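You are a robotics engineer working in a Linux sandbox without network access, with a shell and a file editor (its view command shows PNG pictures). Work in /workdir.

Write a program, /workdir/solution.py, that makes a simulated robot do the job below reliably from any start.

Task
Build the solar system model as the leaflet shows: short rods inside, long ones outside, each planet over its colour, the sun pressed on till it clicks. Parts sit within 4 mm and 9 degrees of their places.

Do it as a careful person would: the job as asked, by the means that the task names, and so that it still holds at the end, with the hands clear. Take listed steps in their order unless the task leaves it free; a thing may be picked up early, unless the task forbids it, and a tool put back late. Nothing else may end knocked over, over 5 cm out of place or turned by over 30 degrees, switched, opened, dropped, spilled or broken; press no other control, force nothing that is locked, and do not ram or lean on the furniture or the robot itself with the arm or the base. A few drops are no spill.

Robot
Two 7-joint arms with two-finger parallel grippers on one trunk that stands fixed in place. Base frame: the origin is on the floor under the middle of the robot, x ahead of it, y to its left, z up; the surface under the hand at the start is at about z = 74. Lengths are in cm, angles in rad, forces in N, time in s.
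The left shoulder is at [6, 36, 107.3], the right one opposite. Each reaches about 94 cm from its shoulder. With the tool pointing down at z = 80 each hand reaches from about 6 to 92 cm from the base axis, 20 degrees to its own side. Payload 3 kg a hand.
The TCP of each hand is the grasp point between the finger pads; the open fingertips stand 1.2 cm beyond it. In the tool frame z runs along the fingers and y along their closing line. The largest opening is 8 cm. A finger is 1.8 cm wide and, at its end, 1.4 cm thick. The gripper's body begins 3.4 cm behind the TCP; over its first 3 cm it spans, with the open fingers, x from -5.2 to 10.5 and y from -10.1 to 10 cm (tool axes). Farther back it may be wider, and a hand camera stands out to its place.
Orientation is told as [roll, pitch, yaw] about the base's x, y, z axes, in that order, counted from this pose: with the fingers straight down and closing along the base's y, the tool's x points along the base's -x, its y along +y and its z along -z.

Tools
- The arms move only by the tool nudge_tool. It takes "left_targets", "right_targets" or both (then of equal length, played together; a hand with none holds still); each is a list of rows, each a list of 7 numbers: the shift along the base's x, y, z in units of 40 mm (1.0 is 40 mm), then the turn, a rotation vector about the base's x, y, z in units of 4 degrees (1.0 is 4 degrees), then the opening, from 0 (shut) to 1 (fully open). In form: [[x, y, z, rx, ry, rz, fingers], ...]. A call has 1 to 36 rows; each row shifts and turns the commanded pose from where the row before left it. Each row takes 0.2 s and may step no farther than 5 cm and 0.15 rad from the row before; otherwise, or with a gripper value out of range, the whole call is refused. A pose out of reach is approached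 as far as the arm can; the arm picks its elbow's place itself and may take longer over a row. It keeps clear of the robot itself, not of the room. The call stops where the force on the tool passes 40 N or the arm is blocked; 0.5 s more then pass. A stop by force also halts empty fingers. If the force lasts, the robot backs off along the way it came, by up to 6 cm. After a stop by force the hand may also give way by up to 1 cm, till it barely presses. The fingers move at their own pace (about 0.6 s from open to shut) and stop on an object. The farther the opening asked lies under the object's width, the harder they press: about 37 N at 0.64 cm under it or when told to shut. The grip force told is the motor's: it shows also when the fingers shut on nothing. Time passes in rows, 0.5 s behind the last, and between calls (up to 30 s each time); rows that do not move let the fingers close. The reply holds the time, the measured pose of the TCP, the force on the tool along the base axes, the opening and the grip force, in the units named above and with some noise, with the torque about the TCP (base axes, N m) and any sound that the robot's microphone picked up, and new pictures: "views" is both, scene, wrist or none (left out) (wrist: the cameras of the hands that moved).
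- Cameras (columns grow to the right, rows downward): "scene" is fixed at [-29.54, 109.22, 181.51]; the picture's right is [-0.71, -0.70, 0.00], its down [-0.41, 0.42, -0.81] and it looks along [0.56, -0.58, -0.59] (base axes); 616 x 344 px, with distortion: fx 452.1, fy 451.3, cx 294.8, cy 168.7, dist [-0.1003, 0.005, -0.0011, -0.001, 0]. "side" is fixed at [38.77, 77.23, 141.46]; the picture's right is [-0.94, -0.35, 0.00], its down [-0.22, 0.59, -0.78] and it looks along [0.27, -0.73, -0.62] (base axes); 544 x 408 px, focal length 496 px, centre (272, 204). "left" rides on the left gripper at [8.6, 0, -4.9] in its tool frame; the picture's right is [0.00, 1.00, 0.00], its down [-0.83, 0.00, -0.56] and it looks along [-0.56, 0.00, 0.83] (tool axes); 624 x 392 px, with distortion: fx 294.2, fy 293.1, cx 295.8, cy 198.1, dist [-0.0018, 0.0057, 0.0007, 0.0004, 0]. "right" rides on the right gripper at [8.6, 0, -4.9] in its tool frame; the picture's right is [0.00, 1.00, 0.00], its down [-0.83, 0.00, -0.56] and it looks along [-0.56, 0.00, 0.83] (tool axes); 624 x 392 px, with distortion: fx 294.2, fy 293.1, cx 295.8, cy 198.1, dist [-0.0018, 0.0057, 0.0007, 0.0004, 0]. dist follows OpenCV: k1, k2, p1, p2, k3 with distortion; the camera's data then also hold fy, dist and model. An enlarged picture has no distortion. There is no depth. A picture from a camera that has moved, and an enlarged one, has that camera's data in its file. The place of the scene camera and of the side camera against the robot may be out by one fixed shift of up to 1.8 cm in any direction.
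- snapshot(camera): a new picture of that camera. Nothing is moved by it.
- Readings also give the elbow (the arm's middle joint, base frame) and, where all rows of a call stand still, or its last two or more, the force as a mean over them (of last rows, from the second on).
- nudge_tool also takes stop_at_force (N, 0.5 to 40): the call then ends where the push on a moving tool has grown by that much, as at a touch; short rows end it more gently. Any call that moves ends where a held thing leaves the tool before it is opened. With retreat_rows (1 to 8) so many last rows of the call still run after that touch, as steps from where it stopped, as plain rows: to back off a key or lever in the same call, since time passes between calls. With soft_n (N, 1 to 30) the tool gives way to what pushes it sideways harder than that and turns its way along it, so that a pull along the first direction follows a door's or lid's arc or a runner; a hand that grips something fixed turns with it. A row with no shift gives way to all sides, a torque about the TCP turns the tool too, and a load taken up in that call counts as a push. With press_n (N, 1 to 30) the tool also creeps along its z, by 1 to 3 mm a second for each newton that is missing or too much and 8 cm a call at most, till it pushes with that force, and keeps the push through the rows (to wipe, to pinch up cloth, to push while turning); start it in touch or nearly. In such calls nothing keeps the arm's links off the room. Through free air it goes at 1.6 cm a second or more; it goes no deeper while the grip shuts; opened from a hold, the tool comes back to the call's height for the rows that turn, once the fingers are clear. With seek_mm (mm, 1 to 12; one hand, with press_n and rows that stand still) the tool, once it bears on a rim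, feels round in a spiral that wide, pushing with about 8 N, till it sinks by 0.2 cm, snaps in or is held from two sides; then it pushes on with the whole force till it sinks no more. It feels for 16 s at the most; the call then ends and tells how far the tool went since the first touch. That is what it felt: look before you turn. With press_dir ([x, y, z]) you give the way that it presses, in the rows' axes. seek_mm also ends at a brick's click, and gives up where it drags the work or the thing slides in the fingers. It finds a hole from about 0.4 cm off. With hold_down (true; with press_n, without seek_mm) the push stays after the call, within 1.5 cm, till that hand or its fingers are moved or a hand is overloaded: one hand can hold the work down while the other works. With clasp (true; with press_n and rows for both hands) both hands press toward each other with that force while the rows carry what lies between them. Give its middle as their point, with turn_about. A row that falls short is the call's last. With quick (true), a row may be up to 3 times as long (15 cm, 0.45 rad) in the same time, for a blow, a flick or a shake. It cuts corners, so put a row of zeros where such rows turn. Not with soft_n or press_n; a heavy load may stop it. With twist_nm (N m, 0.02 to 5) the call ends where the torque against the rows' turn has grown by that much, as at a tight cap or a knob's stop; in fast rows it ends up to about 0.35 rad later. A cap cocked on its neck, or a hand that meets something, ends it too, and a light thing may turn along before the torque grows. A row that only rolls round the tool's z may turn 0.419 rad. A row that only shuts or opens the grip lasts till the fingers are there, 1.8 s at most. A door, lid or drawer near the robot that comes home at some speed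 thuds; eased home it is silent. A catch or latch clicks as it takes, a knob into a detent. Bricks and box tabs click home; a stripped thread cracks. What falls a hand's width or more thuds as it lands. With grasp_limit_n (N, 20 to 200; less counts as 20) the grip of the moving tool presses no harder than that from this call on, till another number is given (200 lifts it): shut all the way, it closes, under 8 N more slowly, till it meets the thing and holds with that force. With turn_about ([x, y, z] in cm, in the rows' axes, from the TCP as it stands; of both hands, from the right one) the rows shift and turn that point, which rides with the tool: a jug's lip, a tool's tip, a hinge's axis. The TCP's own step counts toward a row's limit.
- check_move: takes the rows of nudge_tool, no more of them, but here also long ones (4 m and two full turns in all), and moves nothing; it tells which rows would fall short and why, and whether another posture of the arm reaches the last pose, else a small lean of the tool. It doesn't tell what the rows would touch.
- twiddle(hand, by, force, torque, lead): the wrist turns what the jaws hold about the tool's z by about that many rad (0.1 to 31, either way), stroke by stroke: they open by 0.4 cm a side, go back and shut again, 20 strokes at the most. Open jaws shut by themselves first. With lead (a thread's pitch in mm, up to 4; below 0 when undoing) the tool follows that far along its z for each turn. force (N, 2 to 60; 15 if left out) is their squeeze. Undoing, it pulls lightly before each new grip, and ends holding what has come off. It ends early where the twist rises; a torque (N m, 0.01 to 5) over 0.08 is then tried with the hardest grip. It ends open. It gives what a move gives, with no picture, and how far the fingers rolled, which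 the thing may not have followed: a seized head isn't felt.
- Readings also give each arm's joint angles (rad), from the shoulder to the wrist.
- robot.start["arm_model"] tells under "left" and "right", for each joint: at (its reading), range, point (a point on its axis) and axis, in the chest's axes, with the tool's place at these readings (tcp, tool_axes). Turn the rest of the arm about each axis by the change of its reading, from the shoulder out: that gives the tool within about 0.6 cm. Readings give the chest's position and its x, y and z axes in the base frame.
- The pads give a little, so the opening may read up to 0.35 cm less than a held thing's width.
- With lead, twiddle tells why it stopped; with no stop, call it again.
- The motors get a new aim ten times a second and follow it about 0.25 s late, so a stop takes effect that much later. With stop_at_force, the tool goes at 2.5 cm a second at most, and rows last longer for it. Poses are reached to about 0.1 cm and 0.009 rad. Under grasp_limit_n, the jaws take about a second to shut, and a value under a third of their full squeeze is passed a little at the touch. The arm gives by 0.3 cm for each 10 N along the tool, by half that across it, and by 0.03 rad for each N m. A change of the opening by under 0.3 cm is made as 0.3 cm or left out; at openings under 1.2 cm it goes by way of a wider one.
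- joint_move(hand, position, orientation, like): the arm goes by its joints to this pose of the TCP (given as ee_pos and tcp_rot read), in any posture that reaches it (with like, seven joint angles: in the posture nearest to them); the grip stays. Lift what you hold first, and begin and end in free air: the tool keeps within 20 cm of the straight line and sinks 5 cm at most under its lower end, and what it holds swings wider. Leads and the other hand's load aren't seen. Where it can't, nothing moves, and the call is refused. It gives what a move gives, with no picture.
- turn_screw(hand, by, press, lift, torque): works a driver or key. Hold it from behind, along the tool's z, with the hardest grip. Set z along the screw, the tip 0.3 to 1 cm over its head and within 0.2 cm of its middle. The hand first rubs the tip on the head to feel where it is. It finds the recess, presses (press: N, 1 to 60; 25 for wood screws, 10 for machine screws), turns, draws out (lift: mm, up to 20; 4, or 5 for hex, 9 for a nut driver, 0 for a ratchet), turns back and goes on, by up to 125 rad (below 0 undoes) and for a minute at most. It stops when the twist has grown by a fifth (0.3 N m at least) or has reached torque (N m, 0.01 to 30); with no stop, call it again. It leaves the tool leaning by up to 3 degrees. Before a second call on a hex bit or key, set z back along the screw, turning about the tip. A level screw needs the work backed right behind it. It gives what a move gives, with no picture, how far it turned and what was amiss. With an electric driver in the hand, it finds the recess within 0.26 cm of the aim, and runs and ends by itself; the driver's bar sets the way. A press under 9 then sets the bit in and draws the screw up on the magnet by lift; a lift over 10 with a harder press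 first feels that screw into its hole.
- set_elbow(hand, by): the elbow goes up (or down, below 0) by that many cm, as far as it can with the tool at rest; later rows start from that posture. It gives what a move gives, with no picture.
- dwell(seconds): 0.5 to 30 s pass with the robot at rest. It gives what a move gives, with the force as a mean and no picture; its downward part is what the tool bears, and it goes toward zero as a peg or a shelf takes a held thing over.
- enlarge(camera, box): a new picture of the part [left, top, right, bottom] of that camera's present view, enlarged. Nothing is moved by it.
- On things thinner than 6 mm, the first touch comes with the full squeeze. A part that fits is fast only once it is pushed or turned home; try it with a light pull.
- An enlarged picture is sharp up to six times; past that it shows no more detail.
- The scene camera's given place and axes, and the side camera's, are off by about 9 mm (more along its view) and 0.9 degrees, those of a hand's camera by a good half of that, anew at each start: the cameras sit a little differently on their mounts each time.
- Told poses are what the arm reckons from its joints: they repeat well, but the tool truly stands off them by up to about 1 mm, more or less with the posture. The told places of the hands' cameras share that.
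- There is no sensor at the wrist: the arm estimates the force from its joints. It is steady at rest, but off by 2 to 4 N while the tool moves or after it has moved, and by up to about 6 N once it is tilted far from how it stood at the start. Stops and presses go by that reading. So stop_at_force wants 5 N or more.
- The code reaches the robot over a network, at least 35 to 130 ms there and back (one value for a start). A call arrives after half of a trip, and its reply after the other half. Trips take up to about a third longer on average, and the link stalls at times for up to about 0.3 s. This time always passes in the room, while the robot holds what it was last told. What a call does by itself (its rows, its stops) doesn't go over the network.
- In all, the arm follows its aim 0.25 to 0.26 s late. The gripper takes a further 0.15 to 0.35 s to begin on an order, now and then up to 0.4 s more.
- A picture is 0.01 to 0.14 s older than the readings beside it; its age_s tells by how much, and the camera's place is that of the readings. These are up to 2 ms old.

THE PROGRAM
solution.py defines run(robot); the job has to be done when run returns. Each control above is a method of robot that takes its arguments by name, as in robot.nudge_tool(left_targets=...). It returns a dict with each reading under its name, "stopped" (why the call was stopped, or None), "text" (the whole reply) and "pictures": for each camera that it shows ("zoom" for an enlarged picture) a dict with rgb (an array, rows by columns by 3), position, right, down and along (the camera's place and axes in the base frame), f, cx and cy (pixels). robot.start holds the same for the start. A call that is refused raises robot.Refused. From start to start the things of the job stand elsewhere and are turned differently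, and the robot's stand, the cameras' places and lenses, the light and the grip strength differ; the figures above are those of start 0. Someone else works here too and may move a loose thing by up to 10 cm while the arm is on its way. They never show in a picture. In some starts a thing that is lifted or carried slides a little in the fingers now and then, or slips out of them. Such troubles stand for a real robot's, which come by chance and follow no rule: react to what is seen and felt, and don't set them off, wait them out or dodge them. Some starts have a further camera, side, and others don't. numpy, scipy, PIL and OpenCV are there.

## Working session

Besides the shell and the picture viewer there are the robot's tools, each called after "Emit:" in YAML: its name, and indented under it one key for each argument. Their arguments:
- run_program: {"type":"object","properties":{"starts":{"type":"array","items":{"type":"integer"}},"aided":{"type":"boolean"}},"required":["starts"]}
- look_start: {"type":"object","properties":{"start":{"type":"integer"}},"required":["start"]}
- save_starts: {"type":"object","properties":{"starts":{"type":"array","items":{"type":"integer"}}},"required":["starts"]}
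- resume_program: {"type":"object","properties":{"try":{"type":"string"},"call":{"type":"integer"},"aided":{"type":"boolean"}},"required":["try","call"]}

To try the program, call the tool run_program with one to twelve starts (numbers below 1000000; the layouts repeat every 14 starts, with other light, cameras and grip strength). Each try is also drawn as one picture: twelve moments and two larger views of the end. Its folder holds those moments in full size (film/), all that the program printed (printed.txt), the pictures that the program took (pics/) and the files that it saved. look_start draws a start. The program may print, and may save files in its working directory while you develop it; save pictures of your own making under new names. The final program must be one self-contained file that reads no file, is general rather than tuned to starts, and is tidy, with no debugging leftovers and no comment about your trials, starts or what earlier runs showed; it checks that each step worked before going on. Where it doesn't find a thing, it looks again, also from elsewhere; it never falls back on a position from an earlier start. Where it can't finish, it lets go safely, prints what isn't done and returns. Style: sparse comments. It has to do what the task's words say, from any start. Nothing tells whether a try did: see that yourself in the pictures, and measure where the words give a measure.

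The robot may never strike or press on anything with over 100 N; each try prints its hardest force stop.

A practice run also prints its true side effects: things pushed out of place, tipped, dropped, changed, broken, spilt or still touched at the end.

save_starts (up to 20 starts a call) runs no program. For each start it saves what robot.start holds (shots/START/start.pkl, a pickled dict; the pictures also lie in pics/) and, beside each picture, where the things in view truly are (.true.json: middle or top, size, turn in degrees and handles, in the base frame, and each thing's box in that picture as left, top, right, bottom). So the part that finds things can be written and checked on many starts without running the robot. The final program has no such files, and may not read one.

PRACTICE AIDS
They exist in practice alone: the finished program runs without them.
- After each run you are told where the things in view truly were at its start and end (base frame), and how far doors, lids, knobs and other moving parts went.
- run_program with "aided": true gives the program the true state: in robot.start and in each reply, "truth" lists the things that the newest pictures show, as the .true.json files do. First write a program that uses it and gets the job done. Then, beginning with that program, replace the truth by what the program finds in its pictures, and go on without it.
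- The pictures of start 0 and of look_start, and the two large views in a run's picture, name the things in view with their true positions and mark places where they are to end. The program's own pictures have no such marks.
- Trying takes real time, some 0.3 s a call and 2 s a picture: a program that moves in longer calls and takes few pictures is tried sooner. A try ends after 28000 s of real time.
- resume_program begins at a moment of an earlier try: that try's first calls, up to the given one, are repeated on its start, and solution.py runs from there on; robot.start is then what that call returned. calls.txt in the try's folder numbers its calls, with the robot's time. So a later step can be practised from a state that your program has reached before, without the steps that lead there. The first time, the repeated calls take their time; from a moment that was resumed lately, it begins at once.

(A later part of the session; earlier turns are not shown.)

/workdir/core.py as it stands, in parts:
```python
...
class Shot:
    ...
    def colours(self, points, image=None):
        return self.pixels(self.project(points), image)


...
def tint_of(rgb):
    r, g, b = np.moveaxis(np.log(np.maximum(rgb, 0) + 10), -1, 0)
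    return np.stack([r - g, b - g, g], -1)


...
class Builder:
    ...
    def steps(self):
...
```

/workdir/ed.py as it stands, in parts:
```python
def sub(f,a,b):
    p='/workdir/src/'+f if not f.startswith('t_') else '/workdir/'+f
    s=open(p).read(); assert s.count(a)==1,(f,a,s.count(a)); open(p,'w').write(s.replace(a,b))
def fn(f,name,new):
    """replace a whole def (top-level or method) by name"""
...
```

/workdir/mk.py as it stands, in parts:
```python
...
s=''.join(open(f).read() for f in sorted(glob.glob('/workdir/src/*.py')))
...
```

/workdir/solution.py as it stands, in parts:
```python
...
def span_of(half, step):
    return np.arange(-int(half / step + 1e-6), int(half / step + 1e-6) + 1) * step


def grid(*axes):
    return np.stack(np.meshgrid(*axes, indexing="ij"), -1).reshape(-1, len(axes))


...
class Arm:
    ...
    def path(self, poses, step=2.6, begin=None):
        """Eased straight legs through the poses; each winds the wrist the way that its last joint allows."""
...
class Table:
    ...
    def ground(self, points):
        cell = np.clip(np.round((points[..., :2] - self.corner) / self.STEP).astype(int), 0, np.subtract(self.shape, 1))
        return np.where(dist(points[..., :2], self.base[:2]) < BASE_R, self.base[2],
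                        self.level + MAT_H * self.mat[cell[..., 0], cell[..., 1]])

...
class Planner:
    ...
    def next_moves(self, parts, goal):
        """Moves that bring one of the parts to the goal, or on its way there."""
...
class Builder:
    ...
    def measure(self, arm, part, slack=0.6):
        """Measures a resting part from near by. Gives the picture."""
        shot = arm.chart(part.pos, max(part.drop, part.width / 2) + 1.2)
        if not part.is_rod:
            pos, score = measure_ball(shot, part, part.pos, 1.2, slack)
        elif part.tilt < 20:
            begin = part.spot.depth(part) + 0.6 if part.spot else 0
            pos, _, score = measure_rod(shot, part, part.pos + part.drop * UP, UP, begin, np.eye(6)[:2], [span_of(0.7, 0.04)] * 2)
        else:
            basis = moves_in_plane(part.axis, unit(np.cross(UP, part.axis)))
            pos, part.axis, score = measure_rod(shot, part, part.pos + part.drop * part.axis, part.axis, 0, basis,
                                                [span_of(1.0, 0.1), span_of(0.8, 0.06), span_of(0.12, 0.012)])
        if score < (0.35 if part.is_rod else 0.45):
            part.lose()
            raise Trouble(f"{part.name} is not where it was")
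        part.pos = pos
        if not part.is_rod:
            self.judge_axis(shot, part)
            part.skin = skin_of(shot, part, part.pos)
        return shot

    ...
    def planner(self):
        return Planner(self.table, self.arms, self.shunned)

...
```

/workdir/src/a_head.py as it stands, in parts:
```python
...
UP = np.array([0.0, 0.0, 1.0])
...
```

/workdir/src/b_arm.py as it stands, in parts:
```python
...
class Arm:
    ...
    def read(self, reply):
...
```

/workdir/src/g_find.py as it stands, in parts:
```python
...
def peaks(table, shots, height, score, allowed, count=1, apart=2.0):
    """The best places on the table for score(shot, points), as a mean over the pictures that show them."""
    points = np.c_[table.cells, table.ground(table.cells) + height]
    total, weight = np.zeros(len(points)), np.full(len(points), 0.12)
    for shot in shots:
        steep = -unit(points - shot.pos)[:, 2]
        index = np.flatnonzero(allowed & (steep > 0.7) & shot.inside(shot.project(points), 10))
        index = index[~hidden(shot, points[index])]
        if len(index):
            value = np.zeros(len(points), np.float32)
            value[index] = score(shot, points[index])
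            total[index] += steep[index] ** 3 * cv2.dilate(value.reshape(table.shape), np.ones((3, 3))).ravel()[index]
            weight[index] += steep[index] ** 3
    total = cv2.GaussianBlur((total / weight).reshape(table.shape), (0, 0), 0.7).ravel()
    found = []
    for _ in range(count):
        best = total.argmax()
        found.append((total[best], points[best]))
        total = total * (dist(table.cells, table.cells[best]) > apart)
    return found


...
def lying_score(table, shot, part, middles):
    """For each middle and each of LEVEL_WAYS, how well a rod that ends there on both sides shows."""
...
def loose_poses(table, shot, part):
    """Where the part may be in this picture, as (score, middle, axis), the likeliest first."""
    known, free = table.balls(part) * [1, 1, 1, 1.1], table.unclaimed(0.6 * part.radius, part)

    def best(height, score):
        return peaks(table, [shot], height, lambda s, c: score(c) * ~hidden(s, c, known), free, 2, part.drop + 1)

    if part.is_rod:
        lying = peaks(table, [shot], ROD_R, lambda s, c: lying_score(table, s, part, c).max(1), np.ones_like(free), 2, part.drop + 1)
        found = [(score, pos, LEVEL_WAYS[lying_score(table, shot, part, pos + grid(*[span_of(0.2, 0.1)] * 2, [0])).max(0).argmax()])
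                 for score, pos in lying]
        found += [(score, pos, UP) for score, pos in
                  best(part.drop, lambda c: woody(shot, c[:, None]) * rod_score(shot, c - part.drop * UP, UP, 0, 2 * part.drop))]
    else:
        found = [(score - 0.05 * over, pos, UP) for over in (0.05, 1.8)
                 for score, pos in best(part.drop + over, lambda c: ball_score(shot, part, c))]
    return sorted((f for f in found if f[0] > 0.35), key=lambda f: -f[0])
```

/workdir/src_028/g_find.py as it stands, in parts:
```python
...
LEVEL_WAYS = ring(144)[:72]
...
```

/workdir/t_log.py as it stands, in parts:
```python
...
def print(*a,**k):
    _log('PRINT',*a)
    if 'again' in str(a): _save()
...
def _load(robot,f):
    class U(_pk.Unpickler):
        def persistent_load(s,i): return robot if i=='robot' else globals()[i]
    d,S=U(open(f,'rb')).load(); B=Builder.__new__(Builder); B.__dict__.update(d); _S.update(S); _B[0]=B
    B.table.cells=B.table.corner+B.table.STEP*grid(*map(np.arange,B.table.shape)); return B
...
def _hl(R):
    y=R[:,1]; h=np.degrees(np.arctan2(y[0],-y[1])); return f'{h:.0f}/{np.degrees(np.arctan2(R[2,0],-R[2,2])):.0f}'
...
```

```bash
cd /workdir && cat t_log.py awk.py dv.py mk.py ed.py lg.py; cat /tmp/a.py
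```

```text
import pickle as _pk, time as _tm
_LOG=[]; _SH=[]
def _f(v): return str(np.round(np.asarray(v,float),2).tolist())
def _log(*a): _LOG.append(f'[{_S["t"]:.0f}s #{_S["n"]}] '+' '.join(map(str,a)))
_S={'t':0,'n':0,'truth':None}
_print=print
def print(*a,**k):
    _log('PRINT',*a)
    if 'again' in str(a): _save()
def _save():
    import copyreg,io
    class P(_pk.Pickler):
        def persistent_id(s,o):
            if isinstance(o,_R): return 'robot'
            if isinstance(o,type) and o.__name__ in('Builder','Arm','Part','Spot','Table'): return o.__name__
    B=_B[0]; cells,B.table.cells=B.table.cells,None
    with open(f'state{_S["n"]}.pkl','wb') as f: P(f,2).dump([B.__dict__,_S])
    B.table.cells=cells
def _load(robot,f):
    class U(_pk.Unpickler):
        def persistent_load(s,i): return robot if i=='robot' else globals()[i]
    d,S=U(open(f,'rb')).load(); B=Builder.__new__(Builder); B.__dict__.update(d); _S.update(S); _B[0]=B
    B.table.cells=B.table.corner+B.table.STEP*grid(*map(np.arange,B.table.shape)); return B
_STATE=None
def _wrap(cls,name,after):
    f=getattr(cls,name)
    def g(self,*a,**k):
        r=f(self,*a,**k); after(self,r,*a,**k); return r
    setattr(cls,name,g)
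def _hl(R):
    y=R[:,1]; h=np.degrees(np.arctan2(y[0],-y[1])); return f'{h:.0f}/{np.degrees(np.arctan2(R[2,0],-R[2,2])):.0f}'
def _pack(s):
    d=dict(s.__dict__); d['soft']=d['slopes']=None; d['rgb']=cv2.imencode('.jpg',np.clip(s.rgb+.5,0,255).astype('u1'),[1,97,cv2.IMWRITE_JPEG_SAMPLING_FACTOR,0x111111])[1]; d['n']=_S['n']; return d
_wrap(Arm,'look',lambda s,r,*a,**k:_SH.append((s.side,_pack(r))))
_wrap(Builder,'choose',lambda s,p,*a:_log('PLAN',p.part.name,_f(p.part.pos),f'tilt {p.part.tilt:.0f}',p.arm.side,p.spot.kind,p.spot.index,_f(p.spot.top),_hl(p.take),_hl(p.leave),f'early {p.early:.2f} cost {p.cost:.1f}'))
_wrap(Builder,'take',lambda s,r,p:_log('  took',p.arm.width,_f(p.arm.hold[0]),_f(p.arm.hold[1])))
_wrap(Builder,'measure_held',lambda s,r,a:_log('  held',_f(a.hold[0]),_f(a.hold[1])))
_wrap(Builder,'sight',lambda s,r,a,sp:_log('  sight',_f(r.top-sp.top-a.offset)))
_wrap(Builder,'survey',lambda s,r:_log('SURVEY',_f(s.table.base),[_f(a.offset) for a in s.arms],len(s.table.pegs),[p.name for p in s.table.parts if p.pos is None]))
_wrap(Builder,'survey',lambda s,r:_save())
def _logfn(name,fmt):
    f=globals()[name]
    def g(*a,**k):
        r=f(*a,**k); _log('   ',name,fmt(r,*a)); return r
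    globals()[name]=g
_logfn('measure_ball',lambda r,s,p,g,*a:f'{p.name} {_f(r[0]-g)} {r[1]:.2f}')
_logfn('measure_rod',lambda r,s,p,t,ax,*a:f'{_f(r[0]+p.drop*r[1]-t)} tilt {angle(r[1],ax):.1f} {r[2]:.2f}')
_logfn('fit_base',lambda r,*a:f'{_f(r[0])} {r[1]:.2f}')
_logfn('axis_of',lambda r,s,p,c,b:None if r is None else f'{angle(r,UP):.1f} vs {angle(r,b):.1f}')
_NAMES={'grey':'Mercury','yellow':'Venus','blue and':'Earth','red':'Mars','striped':'Jupiter','ringed':'Saturn','teal':'Uranus','dark blue':'Neptune','orange':'the sun','short':'a short rod','long':'a long rod'}
_seen={}
def _truth(T,cam):
    B=_B[0]
    if not B.table or not len(B.table.pegs): return
    for t in T:
        if t['tilt'] is None: continue
        nm=next((v for k,v in _NAMES.items() if t['name'].startswith(k)),None)
        if t['name']=='model base' and dist(t['centre'][:2],B.table.base[:2])>.35 and _seen.get('b')!=t['centre']: _seen['b']=t['centre']; _log('  TRUTH base',t['centre'],t['yaw'])
        if nm is None: continue
        if 'rod' not in nm and not any(a.held for a in B.arms if a.held and a.held.name==nm):
            o=_seen.get('at'+nm)
            if o is not None and dist(o,t['centre'])>.16 and t['centre'][2]>81 and dist(o,t['centre'])<1 and abs(o[2]-t['centre'][2])<.15: _log('  TRUTH moved',nm,o,t['centre'],[0,0,0])
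            if o is None or dist(o,t['centre'])>.16: _seen['at'+nm]=t['centre']
        P=[p for p in B.table.parts if p.name==nm and p.pos is not None]
        p=min(P,key=lambda p:dist(p.pos,t['centre'])) if P else None
        arm=next((a for a in B.arms if p is not None and a.held is p),None)
        d=np.array(t['centre'])-(p.pos-(arm.offset if arm else 0)+(0 if p.is_rod else (p.radius-p.drop)/2*p.axis)) if p else np.ones(3)
        if arm and cam and _seen.get('h')!=_S['n']-1 and not _seen.update(h=_S['n']) or not arm and (dist(d)>.55 or p.inspected and abs(t['tilt']-p.tilt)>6) and _seen.get((nm,tuple(t['centre'])))!=t['tilt']:
            _seen[(nm,tuple(t['centre']))]=t['tilt']; _log('  TRUTH',nm,'held' if arm else t['centre'],_f(d),'tilt',t['tilt'],'believed',p and round(float(p.tilt)))
_logfn('measure_holder',lambda r,s,f:f'{_f(r[0])} {_f(r[0]-f)} {r[1]:.2f}')
_logfn('standing_rod',lambda r,s,f:f'{r} '+_f([rod_score(s,f+grid(span_of(0.3, 0.05), span_of(0.3, 0.05), [0]),UP,l-3,l).max() for l in (SHORT,LONG)]))
_logfn('hole_of',lambda r,*a:f'{r[1]:.2f}') if 0 else 0
_wrap(Builder,'examine',lambda s,r,a:_log('  examine',_f(a.hold[0]),_f(a.hold[1]),a.held.true_axis))
_wrap(Builder,'confirm',lambda s,r,a,p:_log('  seated',p.name,_f(r),round(float(p.tilt))))
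_wrap(Builder,'reseat',lambda s,r,p:_log('  RESEAT',p.name))
_wrap(Arm,'unwind',lambda s,r:_S['n']>3 and _log('  UNWIND',s.side))
_wrap(Builder,'search',lambda s,r,p:_log('  SEARCH',p.name,p.pos is not None and _f(p.pos),_f(p.axis) if p.axis is not None else 0))
_logfn('loose_poses',lambda r,*a:[(round(f[0],2),_f(f[1]),_f(f[2])) for f in r])
_logfn('roll_of',lambda r,*a:f'{dist(turn_of(r[0]))*57.3:.1f} {r[1]:.2f}')
class _R:
    def __init__(s,r): s._r=r; s.start=r.start; s.Refused=r.Refused
    def __getattr__(s,n):
        f=getattr(s._r,n)
        def g(**k):
            r=f(**k); _S['n']+=1; _S['t']=r.get('time_s',_S['t'])
            if n=='nudge_tool':
                h='left' if 'left_targets' in k else 'right'
                extra=[l for l in r['text'].split('\n') if l and not l.startswith(('left','right','time_s','chest'))]
                if r['stopped'] or 'heard' in r['text'] or k.get('stop_at_force',15)!=15 and _B[0].arms[h=='right'].held: _log('    call',h,r[h+'_ee_pos'],r[h+'_wrist_force'],r[h+'_gripper_width'],' | '.join(extra)[:80])
            if 'truth' in r: _truth(r['truth'],k.get('camera'))
            if n=='check_move' and 'every row is in reach' not in r['text']: _log('    check',r['text'][:300].replace('\n',' '))
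            return r
        return g
_B=[None]
_init=Builder.__init__
def _i(self,robot): _B[0]=self; _init(self,robot)
Builder.__init__=_i
_run=run
def run(robot):
    t=_tm.process_time()
    try:
        if _STATE: B=_load(_R(robot),_STATE); B.work(); B.finish()
        else: _run(_R(robot))
    except Exception:
        import traceback; _log('CRASH',traceback.format_exc()); _print(traceback.format_exc()[-260:])
    open('log.txt','w').write('\n'.join(_LOG)+'\n'); _pk.dump(_SH,open('shots.pkl','wb'))
    _print(f'cpu {_tm.process_time()-t:.0f} done {len(_B[0].done)}')
import sys,time,glob; sys.path.insert(0,'/workdir')
from dv import *
import solution as S
from solution import *
import builtins; print=builtins.print
rng=np.random.default_rng(0)
def stage(n):
    B=S._load(None,sorted(glob.glob('/workdir/runs/027_start5/state*.pkl'),key=lambda f:int(f.split('state')[1][:-4]))[0]); T=B.table
    for a in B.arms: a.held=None
    steps=B.steps()
    for g,c in steps[:n]:
        p=next(p for p in c if p.spot not in B.done); p.pos,p.axis,p.spot=g.seat(p),UP,g; B.done.append(g)
    g,c=steps[n]; p=next(p for p in c if p.spot not in B.done); p.spot=None
    return B,T,g,p
def sample(T,p,onplate):
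    while True:
        xy=T.base[:2]+(rng.uniform(-13.5,13.5,2) if onplate else rng.uniform([-22,-45],[12,45]))
        r=dist(xy,T.base[:2])
        if (r>13.5 if onplate else r<15): continue
        if p.is_rod: pos=np.r_[xy,T.ground(xy)+ROD_R]; ax=LEVEL_WAYS[rng.integers(72)]
        else: pos=np.r_[xy,T.ground(xy)+p.radius]; ax=-UP if rng.random()<.5 else unit(rng.normal(size=3)*[1,1,0]+[0,0,-.5])
        own=p.balls(pos,ax); b=T.balls(p)
        if (dist(own[:,None,:3],b[:,:3])-own[:,3:]-b[:,3]).min()<-.05: continue
        if not onplate and (dist(own[:,:2],T.base[:2])-own[:,3]).min()<15: continue
        return pos,ax
if __name__=='__main__':
  for n in map(int,sys.argv[1].split(',')):
    B,T,g,p=stage(n)
    for onplate in (1,0):
        R=[]; t0=time.time()
        for _ in range(int(sys.argv[2])):
            p.pos,p.axis=sample(T,p,onplate); p.true_axis=p.is_rod
            P=B.planner(); tk=any(np.isfinite(P.take_costs(a,p,p.pos,s*p.axis)).any() for a in B.arms for s in ((1,-1) if p.is_rod else (1,)))
            mv=P.next_moves([p],g) if tk else []
            R.append((tk,len(mv)>0))
        print(n,p.name,'plate' if onplate else 'table',np.mean(R,0).round(2),f'{(time.time()-t0)/len(R):.1f}s',flush=True)
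import numpy as np, pickle, cv2
from scipy.spatial.transform import Rotation as Rot
from scipy.optimize import least_squares
from scipy.ndimage import map_coordinates, gaussian_filter
np.set_printoptions(precision=3,suppress=True,linewidth=150)
R0=np.diag([-1.,1,-1])
def rpy2R(r): return Rot.from_euler('xyz',r).as_matrix()@R0
def load(f): return pickle.load(open(f,'rb'))
def camRt(p):
    R=np.array([p['right'],p['down'],p['along']]).T; u,_,vt=np.linalg.svd(R); return u@vt,np.array(p['position'],float)
def proj(p,X,d=None):
    R,t=camRt(p)
    if d is not None: t=t+R@d[:3]; R=R@Rot.from_rotvec(d[3:]).as_matrix()
    c=(np.asarray(X,float)-t)@R; x=c[...,0]/c[...,2]; y=c[...,1]/c[...,2]
    if 'dist' in p:
        k1,k2,p1,p2,k3=p['dist']; r=x*x+y*y; s=1+k1*r+k2*r*r+k3*r**3
        x,y=x*s+2*p1*x*y+p2*(r+2*x*x),y*s+p1*(r+2*y*y)+2*p2*x*y
    return np.stack([p['cx']+p['f']*x,p['cy']+p.get('fy',p['f'])*y],-1)
def samp(im,uv): 
    return cv2.remap(im,uv[...,0].astype('f4'),uv[...,1].astype('f4'),cv2.INTER_LINEAR)
def shots(f):
    import core
    D,T=load(f); out={}
    for h,S in D.items():
        out[h]=[]
        for d in S:
            s=core.Shot.__new__(core.Shot); s.__dict__.update(d); s.rgb=s.rgb.astype('f4'); s.grain=d.get('grain',1.); s.slopes=None; s.soft=cv2.GaussianBlur(s.rgb,(0,0),.8*s.grain); out[h].append(s)
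    return out,T
def mont(ims,cols,f='/tmp/m.png'):
    h=max(i.shape[0] for i in ims);w=max(i.shape[1] for i in ims); W=np.zeros((h*((len(ims)+cols-1)//cols),w*cols,3),'u1')
    for k,i in enumerate(ims): W[h*(k//cols):h*(k//cols)+i.shape[0],w*(k%cols):w*(k%cols)+i.shape[1]]=np.clip(i if i.ndim==3 else i[...,None],0,255)
    cv2.imwrite(f,W[...,::-1])
class FakeRobot:
    def __init__(s,start): s.start=start
def start_shots(n):
    import core,json
    d=load(f'/workdir/shots/{n}/start.pkl'); out={}
    for h in('left','right'):
        a=core.Arm(FakeRobot(d),h); a.lens=d['pictures'][h]; p,r=core.told_pose(a.lens); a.mount=(a.rot.T@(p-a.pos),a.rot.T@r)
        out[h]=(a,core.Shot(a,a.lens))
    T={}
    for c in d['pictures']:
        for t in json.load(open(f'/workdir/shots/{n}/pics/000_{c}.true.json'))['things']: T[(t['name'],tuple(t['centre']))]=t
    return out,list(T.values())
def draw(s,curves,box=None,k=3,col=(255,0,255)):
    r,c=s.rgb.shape[:2]; x0,y0,x1,y1=box or (0,0,c,r)
    im=cv2.resize(np.clip(s.rgb[y0:y1,x0:x1],0,255).astype('u1'),None,fx=k,fy=k,interpolation=cv2.INTER_CUBIC)
    for X in curves:
        for u in (s.project(np.reshape(X,(-1,3)))-[x0,y0]+.5)*k-.5:
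            if 0<=u[0]<im.shape[1]-1 and 0<=u[1]<im.shape[0]-1: im[int(u[1]+.5),int(u[0]+.5)]=col
    return im
def logshots(run):
    import core,glob
    out=[]
    for side,d in load(glob.glob(f'/workdir/runs/{run}*/shots.pkl')[0]):
        s=core.Shot.__new__(core.Shot); s.__dict__.update(d); s.side=side; s.rgb=cv2.imdecode(s.rgb,1).astype('f4'); s.soft=cv2.GaussianBlur(s.rgb,(0,0),.8*s.grain); out.append(s)
    return out
def show(run,ns,cols=3,k=.7):
    S=[s for s in logshots(run) if s.n in ns]
    ims=[cv2.resize(s.rgb,None,fx=k*624/s.rgb.shape[1],fy=k*624/s.rgb.shape[1],interpolation=cv2.INTER_AREA) for s in S]
    for s,i in zip(S,ims): cv2.putText(i,str(s.n),(3,14),0,.5,(255,0,255),1)
    mont(ims,cols)
if __name__=='__main__':
    import sys; show(sys.argv[1],[int(a) for a in sys.argv[2].split(',')],*[t(a) for t,a in zip((int,float),sys.argv[3:])])
import sys,glob
s=''.join(open(f).read() for f in sorted(glob.glob('/workdir/src/*.py')))
open('/workdir/core.py','w').write(s)
for t in sys.argv[1:]: s+='\n\n'+open(t).read()
open('/workdir/solution.py','w').write(s)
def sub(f,a,b):
    p='/workdir/src/'+f if not f.startswith('t_') else '/workdir/'+f
    s=open(p).read(); assert s.count(a)==1,(f,a,s.count(a)); open(p,'w').write(s.replace(a,b))
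def fn(f,name,new):
    """replace a whole def (top-level or method) by name"""
    import re
    p='/workdir/src/'+f; L=open(p).read().split('\n')
    i=[k for k,l in enumerate(L) if re.match(rf'\s*def {name}\(',l)]; assert len(i)==1,(name,i); i=i[0]
    ind=len(L[i])-len(L[i].lstrip()); j=i+1
    while j<len(L) and (not L[j].strip() or len(L[j])-len(L[j].lstrip())>ind): j+=1
    while not L[j-1].strip(): j-=1
    open(p,'w').write('\n'.join(L[:i]+(new.strip('\n').split('\n') if new else [])+L[j+(0 if new else 1):]))
J='j_build.py'
"""python3 lg.py RUN [all|from-to]: compact log; by default only plans and anomalies"""
import sys,glob,re
for f in sorted(glob.glob(f'/workdir/runs/{sys.argv[1]}*/log.txt')):
    print('==',f.split('/')[3]); last=None; mode=sys.argv[2] if len(sys.argv)>2 else ''
    for l in open(f).read().split('\n'):
        m=re.match(r'\[(\d+)s #(\d+)\] *(.*)',l)
        if not m:
            if l: print(l[:160])
            continue
        n,t=int(m[2]),m[3]; nums=[float(x) for x in re.findall(r'-?\d+\.?\d*',t)]
        if '-' in mode:
            a,b=map(int,mode.split('-'))
            if not a<=n<=b or t=='axis_of None': continue
        elif mode!='all':
            k=t.split()[0]
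            if k in('took','held','fit_base','measure_holder','standing_rod'): continue
            if k=='SURVEY' and t.endswith('[]'): continue
            if k=='PLAN' and mode!='p' and re.search(r'(Mercury|Venus|Earth|Mars|Jupiter|Saturn|Uranus|Neptune).* rod \d|rod .* socket|sun.* pin',t): continue
            if k=='axis_of' and (not nums or nums[1]<3): continue
            if k=='roll_of' and (nums[0]<5 and nums[1]>.35 or nums[1]>.75): continue
            if k=='TRUTH' and 'rod' in t and 'held' not in t and 3<nums[5]<3.7 and nums[6]==0: continue
            if 'heard: snap' in t: continue
            if k=='TRUTH' and len(nums)>5 and 'held' not in t and -1.2<nums[5]<0 and nums[2]>81 and max(map(abs,nums[3:5]))<.3: continue
            if k=='sight' and max(map(abs,nums))<.2: continue
            if k=='call' and 'stopped' not in t and 'heard' not in t: continue
            if k in('measure_ball','measure_rod') and max(map(abs,nums[:3]))<.35 and nums[-1]>.5: continue
            if 'seated' in t and nums and max(map(abs,nums[:3]))<.2 and nums[3]<5: continue
            if k=='TRUTH' and 'held' in t and max(map(abs,nums[:3]))<.25 and abs(nums[3]-nums[4])<3: continue
        key=re.sub(r'[-\d.]+','',t)[:40]
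        if key==last and t.startswith(('check','TRUTH','call')): continue
        last=key; print(f'#{n}',t.replace(', ',',').replace('the force on the tool changed by as much as was a','').split(' in row')[0][:150])
import sys,time; sys.path.insert(0,'/workdir')
from dv import *
import solution as S, core
from core import *
for run,st,ns,k in (('028_start36',357,(360,363,366,372,375,386,407,433,478),0),('028_start39',118,(123,),0),('028_start32',145,(148,159),0),('028_start33',419,(425,),0),('026_start17',50,(67,104),9),('026_start24',50,(119,),13)):
    B=S._load(None,f'/workdir/runs/{run}/state{st}.pkl'); T=B.table
    p=T.parts[k] if k else next(p for p in T.parts if p.pos is None)
    for s in [s for s in logshots(run) if s.n in ns]:
        t=time.time(); r=core.loose_poses(T,s,p)
        print(run,s.n,p.name,f'{time.time()-t:.1f}s',[(round(float(f[0]),2),f[1][:2].round(1).tolist(),'up' if f[2][2] else round(np.degrees(np.arctan2(f[2][1],f[2][0])))) for f in r])
```

```bash
cd /workdir && python3 mk.py t_log.py && python3 /tmp/a.py; cp /tmp/a.py /workdir/loose_test.py; python3 dv.py 028_start39 123 1 1.5
```

```text
028_start36 360 a long rod 1.1s [(0.44, [75.1, -27.6], 92)]
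028_start36 363 a long rod 0.9s []
028_start36 366 a long rod 1.2s [(0.63, [75.1, -28.0], 95), (0.45, [75.3, -31.8], 'up')]
028_start36 372 a long rod 1.0s [(0.5, [71.1, -3.2], 95)]
028_start36 375 a long rod 1.0s [(0.37, [83.1, 8.2], 85), (0.35, [80.1, -12.8], 83)]
028_start36 386 a long rod 0.8s [(0.35, [82.7, 5.2], 83)]
028_start36 407 a long rod 0.9s [(0.55, [75.1, -28.0], 92)]
028_start36 433 a long rod 1.1s [(0.54, [75.1, -28.0], 95), (0.38, [75.3, -31.8], 'up')]
028_start36 478 a long rod 1.0s []
028_start39 123 a short rod 1.3s [(0.89, [69.4, 15.1], 170), (0.77, [71.4, 11.9], 88)]
028_start32 148 a short rod 1.2s [(0.68, [71.4, 11.8], 88), (0.62, [82.8, 21.4], 85), (0.37, [69.8, 28.0], 'up')]
028_start32 159 a short rod 1.0s [(0.65, [69.8, 27.8], 'up'), (0.64, [71.2, 10.8], 90), (0.6, [82.6, 21.6], 90)]
028_start33 425 a long rod 1.0s [(0.69, [83.1, 9.5], 'up'), (0.61, [82.9, 9.9], 83)]
026_start17 67 a short rod 1.3s [(0.88, [76.0, -10.4], 150), (0.67, [71.4, 0.6], 88), (0.38, [77.4, -11.2], 'up'), (0.37, [66.6, -23.6], 'up')]
026_start17 104 a short rod 1.0s [(0.89, [60.8, 8.4], 145), (0.63, [71.2, 2.0], 85), (0.36, [58.8, 9.8], 'up')]
026_start24 119 a long rod 1.0s [(0.69, [85.9, 32.9], 138), (0.45, [82.5, 35.1], 'up')]
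```

View /tmp/m.png

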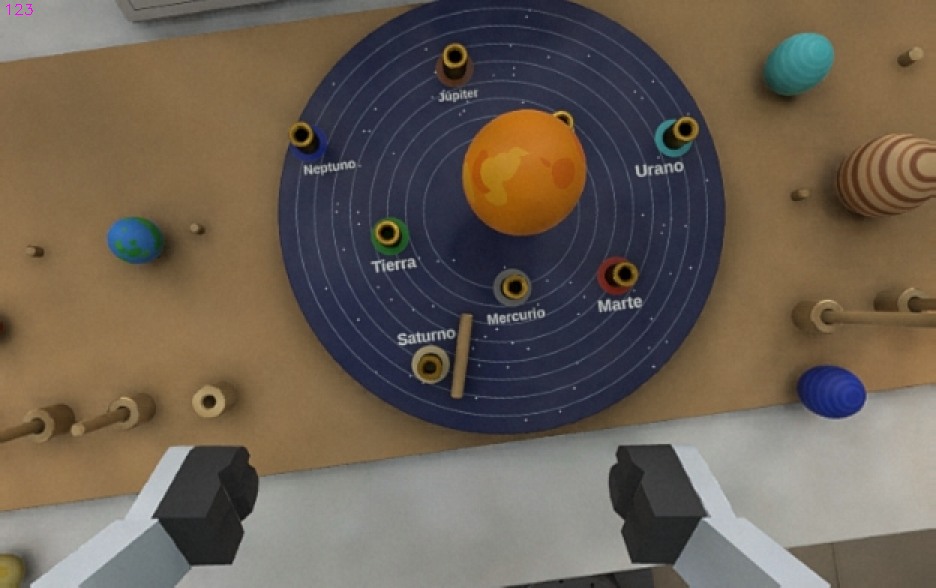

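```bash
cd /workdir && cat > /tmp/e.py <<'E'
from ed import *
fn('g_find.py','bar_score','''
def bar_score(shot, clear, middles, steps, ways):
    """For each middle, level way and step along it: whether a wooden bar stands out from both sides, and whether that shows."""
    warm, tint, ridges, shown = shot.soft[..., 0] - shot.soft[..., 2], tint_of(shot.soft), [], []
    wooden = (tint[..., 0] - tint[..., 1] > 0.5 * (shot.mat[0] - shot.mat[1])).astype(np.float32)
    for way in ways:
        points, side = middles[:, None] + steps[:, None] * way, 0.6 * np.cross(UP, way)
        bar, a, b = (shot.colours(points + k * side, warm) for k in (0, 1, -1))
        ridges.append(np.clip((bar - np.maximum(a, b)) / (0.15 * np.abs(bar) + 5), -0.5, shot.colours(points, wooden)))
        shown.append(shot.colours(points, clear))
    return np.stack(ridges, 1) * np.stack(shown, 1), np.stack(shown, 1)
''')
E
python3 -c "exec(open('/tmp/e.py').read())" && python3 mk.py t_log.py && python3 loose_test.py;  python3 dv.py 028_start36 360,366 2 1
```

```text
028_start36 360 a long rod 1.2s [(0.44, [75.1, -27.6], 92)]
028_start36 363 a long rod 0.9s []
028_start36 366 a long rod 1.1s [(0.63, [75.1, -28.0], 95), (0.45, [75.3, -31.8], 'up')]
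028_start36 372 a long rod 1.1s []
028_start36 375 a long rod 0.9s []
028_start36 386 a long rod 0.8s []
028_start36 407 a long rod 0.9s [(0.55, [75.1, -28.0], 92)]
028_start36 433 a long rod 1.0s [(0.54, [75.1, -28.0], 95), (0.38, [75.3, -31.8], 'up')]
028_start36 478 a long rod 1.0s [(0.36, [85.9, -45.4], 175)]
028_start39 123 a short rod 1.3s [(0.89, [69.4, 15.1], 160), (0.42, [63.2, 16.5], 95)]
028_start32 148 a short rod 1.2s [(0.42, [93.6, 3.4], 85), (0.37, [69.8, 28.0], 'up'), (0.36, [93.6, 18.4], 92)]
028_start32 159 a short rod 1.0s [(0.65, [69.8, 27.8], 'up'), (0.36, [63.0, 17.0], 92)]
028_start33 425 a long rod 1.1s [(0.69, [83.1, 9.5], 'up')]
026_start17 67 a short rod 1.4s [(0.89, [76.0, -10.4], 145), (0.42, [93.6, 8.4], 102), (0.38, [77.4, -11.2], 'up'), (0.37, [66.6, -23.6], 'up')]
026_start17 104 a short rod 0.9s [(0.89, [60.8, 8.4], 145), (0.44, [72.2, 27.0], 15), (0.36, [58.8, 9.8], 'up')]
026_start24 119 a long rod 1.2s [(0.69, [85.9, 32.9], 138), (0.45, [82.5, 35.1], 'up')]
```

View /tmp/m.png

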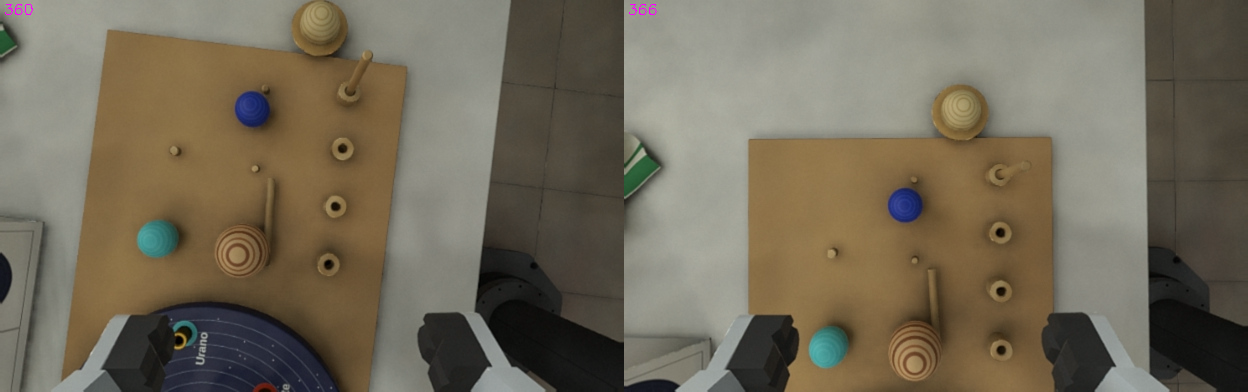

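```bash
cd /workdir && cat > /tmp/e.py <<'E'
from ed import *
sub('g_find.py','''        found = [(score, pos, LEVEL_WAYS[lying_score(table, shot, part, pos + grid(*[span_of(0.2, 0.1)] * 2, [0])).max(0).argmax()])
                 for score, pos in lying]
''','''        found = []
        for score, pos in lying:
            by_way = lying_score(table, shot, part, pos + grid(*[span_of(0.2, 0.1)] * 2, [0])).max(0)
            found.append((score, pos, LEVEL_WAYS[sum(np.roll(by_way, k) for k in range(-4, 5)).argmax()]))
''')
sub(J,"[span_of(1.0, 0.1), span_of(0.8, 0.06), span_of(0.12, 0.012)])","[span_of(0.7 + 0.5 * slack, 0.1), span_of(0.6 + 0.3 * slack, 0.06), span_of(0.07 + 0.07 * slack, 0.014)])")
sub('t_log.py',"    B.table.cells=B.table.corner+B.table.STEP*grid(*map(np.arange,B.table.shape)); return B","    B.table.cells=B.table.corner+B.table.STEP*grid(*map(np.arange,B.table.shape))\n    for s in [B.table.pin]+B.table.sockets+B.table.rods+B.table.holders: s.__dict__.setdefault('axis',UP.copy())\n    for a in B.arms: a.__dict__.setdefault('grip',a.held and a.held.grip)\n    return B")
E
python3 -c "exec(open('/tmp/e.py').read())" && python3 mk.py t_log.py && sed -i 's/P.take_costs(a,p,p.pos,s\*p.axis)/P.take_costs(a,p,p.pos,s*p.axis,gr)/; s/for s in ((1,-1) if p.is_rod else (1,)))/for s in ((1,-1) if p.is_rod else (1,)) for gr in ((p.grip,p.grip\/2,0) if p.is_rod else (p.grip,)))/' awk.py && python3 loose_test.py | sed -n '1p;3p;10p;14,16p'; cat > /tmp/b.py <<'E'
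import sys,time; sys.path.insert(0,'/workdir')
from dv import *
import solution as S
from solution import *
import builtins; print=builtins.print
for run,st,pos,ang in (('028_start36',357,(75.1,-27.9),93),('028_start39',118,(69.3,15.1),170)):
    B=S._load(None,f'/workdir/runs/{run}/state{st}.pkl'); T=B.table
    p=next(p for p in T.parts if p.pos is None)
    p.pos=np.r_[pos,T.ground(np.array(pos))+.4]; p.axis=np.array([np.cos(np.radians(ang)),np.sin(np.radians(ang)),0])
    g=next(g for g,c in B.steps() if g not in B.done)
    t=time.time(); mv=B.planner().next_moves([p],g); print(run,f'{time.time()-t:.1f}s',len(mv))
    for m in sorted(mv,key=lambda m:m.cost)[:5]: print('  ',round(m.cost,1),m.arm.side,m.spot.kind,m.spot.index,m.spot.top.round(1),m.spot.axis.round(2),S._hl(m.take),S._hl(m.leave),round(m.grip,2),m.axis.round(1),m.early)
E
python3 /tmp/b.py
```

```text
028_start36 360 a long rod 1.2s [(0.44, [75.1, -27.6], 92)]
028_start36 366 a long rod 1.2s [(0.63, [75.1, -28.0], 92), (0.45, [75.3, -31.8], 'up')]
028_start39 123 a short rod 1.5s [(0.89, [69.4, 15.1], 165), (0.42, [63.2, 16.5], 92)]
026_start17 67 a short rod 1.4s [(0.89, [76.0, -10.4], 150), (0.42, [93.6, 8.4], 97), (0.38, [77.4, -11.2], 'up'), (0.37, [66.6, -23.6], 'up')]
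026_start17 104 a short rod 1.0s [(0.89, [60.8, 8.4], 147), (0.44, [72.2, 27.0], 12), (0.36, [58.8, 9.8], 'up')]
026_start24 119 a long rod 1.2s [(0.69, [85.9, 32.9], 135), (0.45, [82.5, 35.1], 'up')]
028_start36 1.6s 9
   16.2 right socket 6 [ 81.7 -16.   77.8] [0. 0. 1.] -90/-10 90/80 1.85 [ 0.1 -1.  -0. ] 0.15
   16.4 right socket 6 [ 81.7 -16.   77.8] [0. 0. 1.] -90/-15 90/75 1.85 [ 0.1 -1.  -0. ] 0.15
   19.2 right socket 6 [ 81.7 -16.   77.8] [0. 0. 1.] -90/-30 68/60 3.7 [ 0.1 -1.  -0. ] 0.15
   19.5 right socket 6 [ 81.7 -16.   77.8] [0. 0. 1.] -90/-25 82/65 3.7 [ 0.1 -1.  -0. ] 0.15
   20.0 right socket 6 [ 81.7 -16.   77.8] [0. 0. 1.] -90/-20 82/70 3.7 [ 0.1 -1.  -0. ] 0.15
028_start39 16.5s 33
   31.2 left flat None [69.1  9.6 76.3] [-0.87  0.5   0.  ] 172/-10 -30/-10 1.95 [ 1.  -0.2 -0. ] 0.0
   31.6 left flat None [73.6 18.6 76.3] [0. 1. 0.] 172/-10 -90/-10 1.95 [ 1.  -0.2 -0. ] 0.0
   32.8 left flat None [69.1  9.6 76.3] [-0.87  0.5   0.  ] 172/-15 -30/-15 1.95 [ 1.  -0.2 -0. ] 0.0
   33.8 right flat None [69.1  9.6 76.3] [-0.87  0.5   0.  ] 172/-15 -30/-15 1.95 [ 1.  -0.2 -0. ] 0.0
   34.3 left flat None [75.1 29.1 74.5] [1. 0. 0.] 172/-10 -180/-10 1.95 [ 1.  -0.2 -0. ] 0.0
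```

```bash
cd /workdir && echo "_STATE='/workdir/runs/028_start36/state357.pkl'" > /tmp/st.py && python3 mk.py t_log.py /tmp/st.py
```

```text
(no output)
```

Emit:
resume_program:
  try: "028_start36"
  call: 357
  aided: true

```text
start 36: the program ran to its end; ended at 962 s after 185 calls; force stops 0; side effects: none; picture: runs/029_start36/film.png
truly, at the start (base frame, cm): model base middle [78.5, -4.0, 79.2], turned -90.0 degrees; short rod middle [68.5, 34.5, 77.3], turned -90.0 degrees; grey planet middle [59.5, 25.5, 75.0], turned -71.0 degrees; short rod middle [68.5, 28.7, 77.3], turned -90.0 degrees; yellow planet middle [76.1, 31.9, 75.9], turned -96.0 degrees; short rod middle [68.5, 22.9, 77.3], turned -90.0 degrees; blue and green planet middle [63.1, 31.5, 76.1], turned -86.0 degrees; short rod middle [68.5, 17.1, 77.3], turned -90.0 degrees; red planet middle [58.9, 15.5, 75.1], turned -163.0 degrees; long rod middle [68.5, -24.5, 79.1], turned -90.0 degrees; striped brown planet middle [77.0, -25.0, 77.1], turned -90.0 degrees; long rod middle [68.5, -30.3, 79.1], turned -90.0 degrees; ringed planet middle [72.3, -48.4, 75.9], turned 16.0 degrees; long rod middle [68.5, -36.1, 79.1], turned -90.0 degrees; teal planet middle [85.5, -25.0, 76.4], turned -90.0 degrees; long rod middle [68.5, -41.9, 79.1], turned -90.0 degrees
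truly, at the end (base frame, cm): model base middle [78.5, -4.0, 79.2], turned -90.0 degrees; short rod middle [73.3, -4.0, 79.1], turned -140.0 degrees; grey planet middle [73.3, -4.0, 81.6], turned -115.0 degrees; short rod middle [77.9, 3.6, 79.1], turned -15.0 degrees; yellow planet middle [83.3, -8.3, 81.6], turned -169.0 degrees; short rod middle [73.1, -11.0, 79.1], turned -150.0 degrees; blue and green planet middle [77.9, 3.6, 81.6], turned -154.0 degrees; short rod middle [83.2, -8.3, 79.1], turned -90.0 degrees; red planet middle [73.1, -11.0, 81.6], turned -170.0 degrees; long rod middle [84.8, 8.2, 80.9], turned -112.0 degrees; striped brown planet middle [88.4, -2.3, 85.9], turned -135.0 degrees; long rod middle [88.4, -2.3, 80.9], turned -19.0 degrees; ringed planet middle [69.0, 2.1, 85.3], turned 79.0 degrees; long rod middle [81.7, -16.1, 80.9], turned 151.0 degrees; teal planet middle [81.8, -16.1, 85.2], turned -67.0 degrees; long rod middle [69.0, 2.1, 80.9], turned -79.0 degrees
cpu 16 done 17
```

```bash
cd /workdir && python3 lg.py 029 | head -40; echo "_STATE='/workdir/runs/028_start39/state118.pkl'" > /tmp/st.py && python3 mk.py t_log.py /tmp/st.py
```

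```text
== 029_start36
#358 TRUTH a long rod [73.5,-27.9,75.0] [4.84,13.97,-4.0] tilt 90 believed 0
#360 loose_poses [(np.float64(0.52),'[75.1,-27.55,74.9]','[-0.04,1.0,0.0]')]
#363 measure_rod [-0.44,-0.31,0.0] tilt 2.2 0.44
#366 measure_rod [0.01,-0.05,0.44] tilt 1.7 0.69
#366 SEARCH a long rod [74.84,-27.9,75.19] [-0.08,1.0,0.03]
#370 measure_rod [0.05,-0.16,-0.01] tilt 3.2 0.46
#379 TRUTH a long rod held [0.02,-0.33,-0.09] tilt 178 believed 0
#384 TRUTH a long rod [81.7,-16.1,80.9] [-0.03,-0.21,-0.12] tilt 180 believed 0
#432 axis_of 3.2 vs 3.2
#437 measure_ball Saturn [-0.02,0.02,-0.37] 0.96
#458 TRUTH Saturn held [0.15,-0.05,0.0] tilt 5 believed 0
#463 call right [68.98,2.1,86.83] [0.2,-1.9,3.8] 5.42 stopped
#490 axis_of 5.3 vs 5.2
#493 TRUTH Uranus held [-0.02,0.01,0.07] tilt 5 believed 0
#496 TRUTH a long rod [81.7,-16.1,80.9] [-0.05,-0.07,0.1] tilt 179 believed 0
#542 PRINT the model is built
```

Emit:
resume_program:
  try: "028_start39"
  call: 118
  aided: true

```text
start 39: the program ran to its end; ended at 1138 s after 523 calls; force stops 0; side effects: none; picture: runs/030_start39/film.png
truly, at the start (base frame, cm): model base middle [78.5, 11.0, 79.2], turned -90.0 degrees; short rod middle [68.5, 49.5, 77.3], turned -90.0 degrees; grey planet middle [58.9, 38.4, 75.0], turned -178.0 degrees; short rod middle [68.5, 43.7, 77.3], turned -90.0 degrees; yellow planet middle [58.3, 48.9, 75.3], turned -33.0 degrees; short rod middle [68.5, 37.9, 77.3], turned -90.0 degrees; blue and green planet middle [80.0, 35.7, 76.1], turned -168.0 degrees; short rod middle [68.5, 32.1, 77.3], turned -90.0 degrees; red planet middle [75.6, 47.6, 75.7], turned -71.0 degrees; long rod middle [68.5, -9.5, 79.1], turned -90.0 degrees; striped brown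 planet middle [77.1, -14.0, 77.1], turned -21.0 degrees; long rod middle [68.5, -15.3, 79.1], turned -90.0 degrees; ringed planet middle [79.9, -29.3, 76.5], turned -74.0 degrees; long rod middle [68.5, -21.1, 79.1], turned -90.0 degrees; teal planet middle [85.5, -10.0, 76.4], turned -90.0 degrees; long rod middle [68.5, -26.9, 79.1], turned -90.0 degrees
truly, at the end (base frame, cm): model base middle [78.5, 11.0, 79.2], turned -90.0 degrees; grey planet middle [73.3, 11.0, 81.6], turned 52.0 degrees; short rod middle [77.9, 18.6, 79.1], turned -31.0 degrees; yellow planet middle [83.2, 6.8, 81.6], turned -41.0 degrees; short rod middle [73.1, 4.0, 79.1], turned -120.0 degrees; blue and green planet middle [77.9, 18.6, 81.6], turned -168.0 degrees; short rod middle [83.2, 6.7, 79.1], turned 109.0 degrees; red planet middle [73.1, 4.0, 81.6], turned -59.0 degrees; long rod middle [84.8, 23.2, 80.9], turned -61.0 degrees; striped brown planet middle [88.5, 12.7, 85.9], turned -6.0 degrees; long rod middle [88.5, 12.8, 80.9], turned -89.0 degrees; ringed planet middle [68.9, 17.1, 85.3], turned -82.0 degrees; long rod middle [81.7, -1.0, 80.9], turned -38.0 degrees; teal planet middle [81.7, -1.0, 85.2], turned -83.0 degrees; long rod middle [68.9, 17.1, 80.9], turned -67.0 degrees; dark blue planet middle [84.8, 23.2, 85.1], turned 146.0 degrees
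cpu 90 done 17
```

```bash
cd /workdir && python3 lg.py 030 | head -60
```

```text
== 030_start39
#119 TRUTH a short rod [69.3,15.1,76.8] [0.72,-22.79,-0.47] tilt 90 believed 0
#123 loose_poses [(np.float64(0.89),'[69.38,15.09,76.72]','[-0.97,0.26,0.0]'),(np.float64(0.42),'[80.78,32.69,77.27]','[0.0,0.0,1.0]'),(np.float64(0.4),'[6
#129 SEARCH a short rod [69.36,15.04,76.72] [-0.97,0.26,0.0]
#130 PLAN a short rod [69.36,15.04,76.72] tilt 90 left flat None [69.08,9.59,76.32] 165/-10 -30/-10 early 0.00 cost 30.0
#168 TRUTH a short rod held [-0.04,-0.27,0.07] tilt 1 believed 0
#210 TRUTH a short rod [78.1,18.8,82.5] [-5.14,12.09,3.43] tilt 1 believed 0
#218 seated a short rod [-0.2,-0.09,0.0] 0
#242 axis_of 175.3 vs 175.3
#243 PLAN Mercury [58.83,38.33,75.01] tilt 175 left socket 5 [69.12,17.27,77.82] -142/-25 -68/65 early 0.00 cost 65.0
#255 TRUTH Mercury held [-0.02,0.09,0.1] tilt 90 believed 86
#255 roll_of 2.8 0.35
#256 sight [-0.13,-0.26,0.0]
#261 seated Mercury [-0.21,-0.09,-0.0] 86
#262 PLAN Mercury [68.9,17.18,78.76] tilt 86 left flat None [67.58,11.09,76.32] -75/-15 15/60 early 0.00 cost 29.2
#274 call left [66.99,10.87,79.15] [-0.6,-0.1,1.6] 0.0 stopped
#274 PRINT Mercury slipped from the fingers; trying again
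#275 TRUTH Mercury [65.7,11.1,77.4] [1.0,1.0,1.0] tilt 0 believed None
#277 loose_poses [(np.float64(0.73),'[65.78,11.09,77.17]','[0.0,0.0,1.0]'),(np.float64(0.55),'[65.78,11.09,78.92]','[0.0,0.0,1.0]')]
#280 SEARCH Mercury [65.74,11.18,77.12] [0.0,0.0,1.0]
#289 TRUTH Mercury [65.7,11.1,77.6] [-0.02,-0.07,0.34] tilt 9 believed 0
#293 TRUTH Mercury held [-0.04,-0.05,0.38] tilt 9 believed 0
#293 roll_of 9.8 0.59
#306 check left hand would fall short: row 12,13,14,15 (row 12: joint 2,7 at its end (1 is at the shoulder); short by 2.0 cm and 0.07 rad; another posture 
#350 sight [-0.2,-0.07,-0.01]
#394 sight [-0.23,0.02,0.02]
#401 seated a long rod [-0.24,0.02,0.0] 0
#479 TRUTH Jupiter held [0.01,-0.14,0.29] tilt 3 believed 0
#489 seated Jupiter [-0.08,0.21,0.24] 0
#502 seated Jupiter [-0.03,0.3,0.26] 0
#502 RESEAT Jupiter
#516 TRUTH moved Jupiter [88.3,13.0,85.9] [88.4,13.2,85.9] [0,0,0]
#575 sight [-0.21,0.05,0.03]
#589 seated Earth [0.22,0.13,0.0] 0
#590 seated Mars [0.0,0.1,0.26] 0
#591 TRUTH Jupiter [88.4,13.3,85.9] [0.0,0.59,0.08] tilt 3 believed 0
#591 measure_ball Jupiter [-0.09,0.52,-0.0] 0.95
#591 axis_of 4.7 vs 4.7
#591 seated Jupiter [-0.09,0.52,-0.0] 0
#595 measure_ball Jupiter [0.32,0.67,-0.25] 0.94
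#595 axis_of 3.6 vs 3.6
#595 seated Jupiter [0.32,0.67,-0.25] 0
#598 seated Saturn [0.07,0.3,0.0] 0
#608 measure_ball Neptune [0.35,0.1,0.02] 0.99
#608 seated Neptune [0.35,0.1,0.02] 0
#612 measure_ball Jupiter [-0.42,0.1,0.02] 0.94
#618 TRUTH moved Jupiter [88.4,13.2,85.9] [88.4,13.4,85.9] [0,0,0]
#619 TRUTH Jupiter held [0.1,-0.11,0.32] tilt 3 believed 0
#621 TRUTH moved Jupiter [88.4,13.4,85.9] [88.4,12.8,85.9] [0,0,0]
#623 RESEAT Jupiter
#628 seated Mercury [0.23,0.02,-0.01] 0
#637 seated Neptune [0.27,0.03,0.01] 0
#641 PRINT the model is built
```

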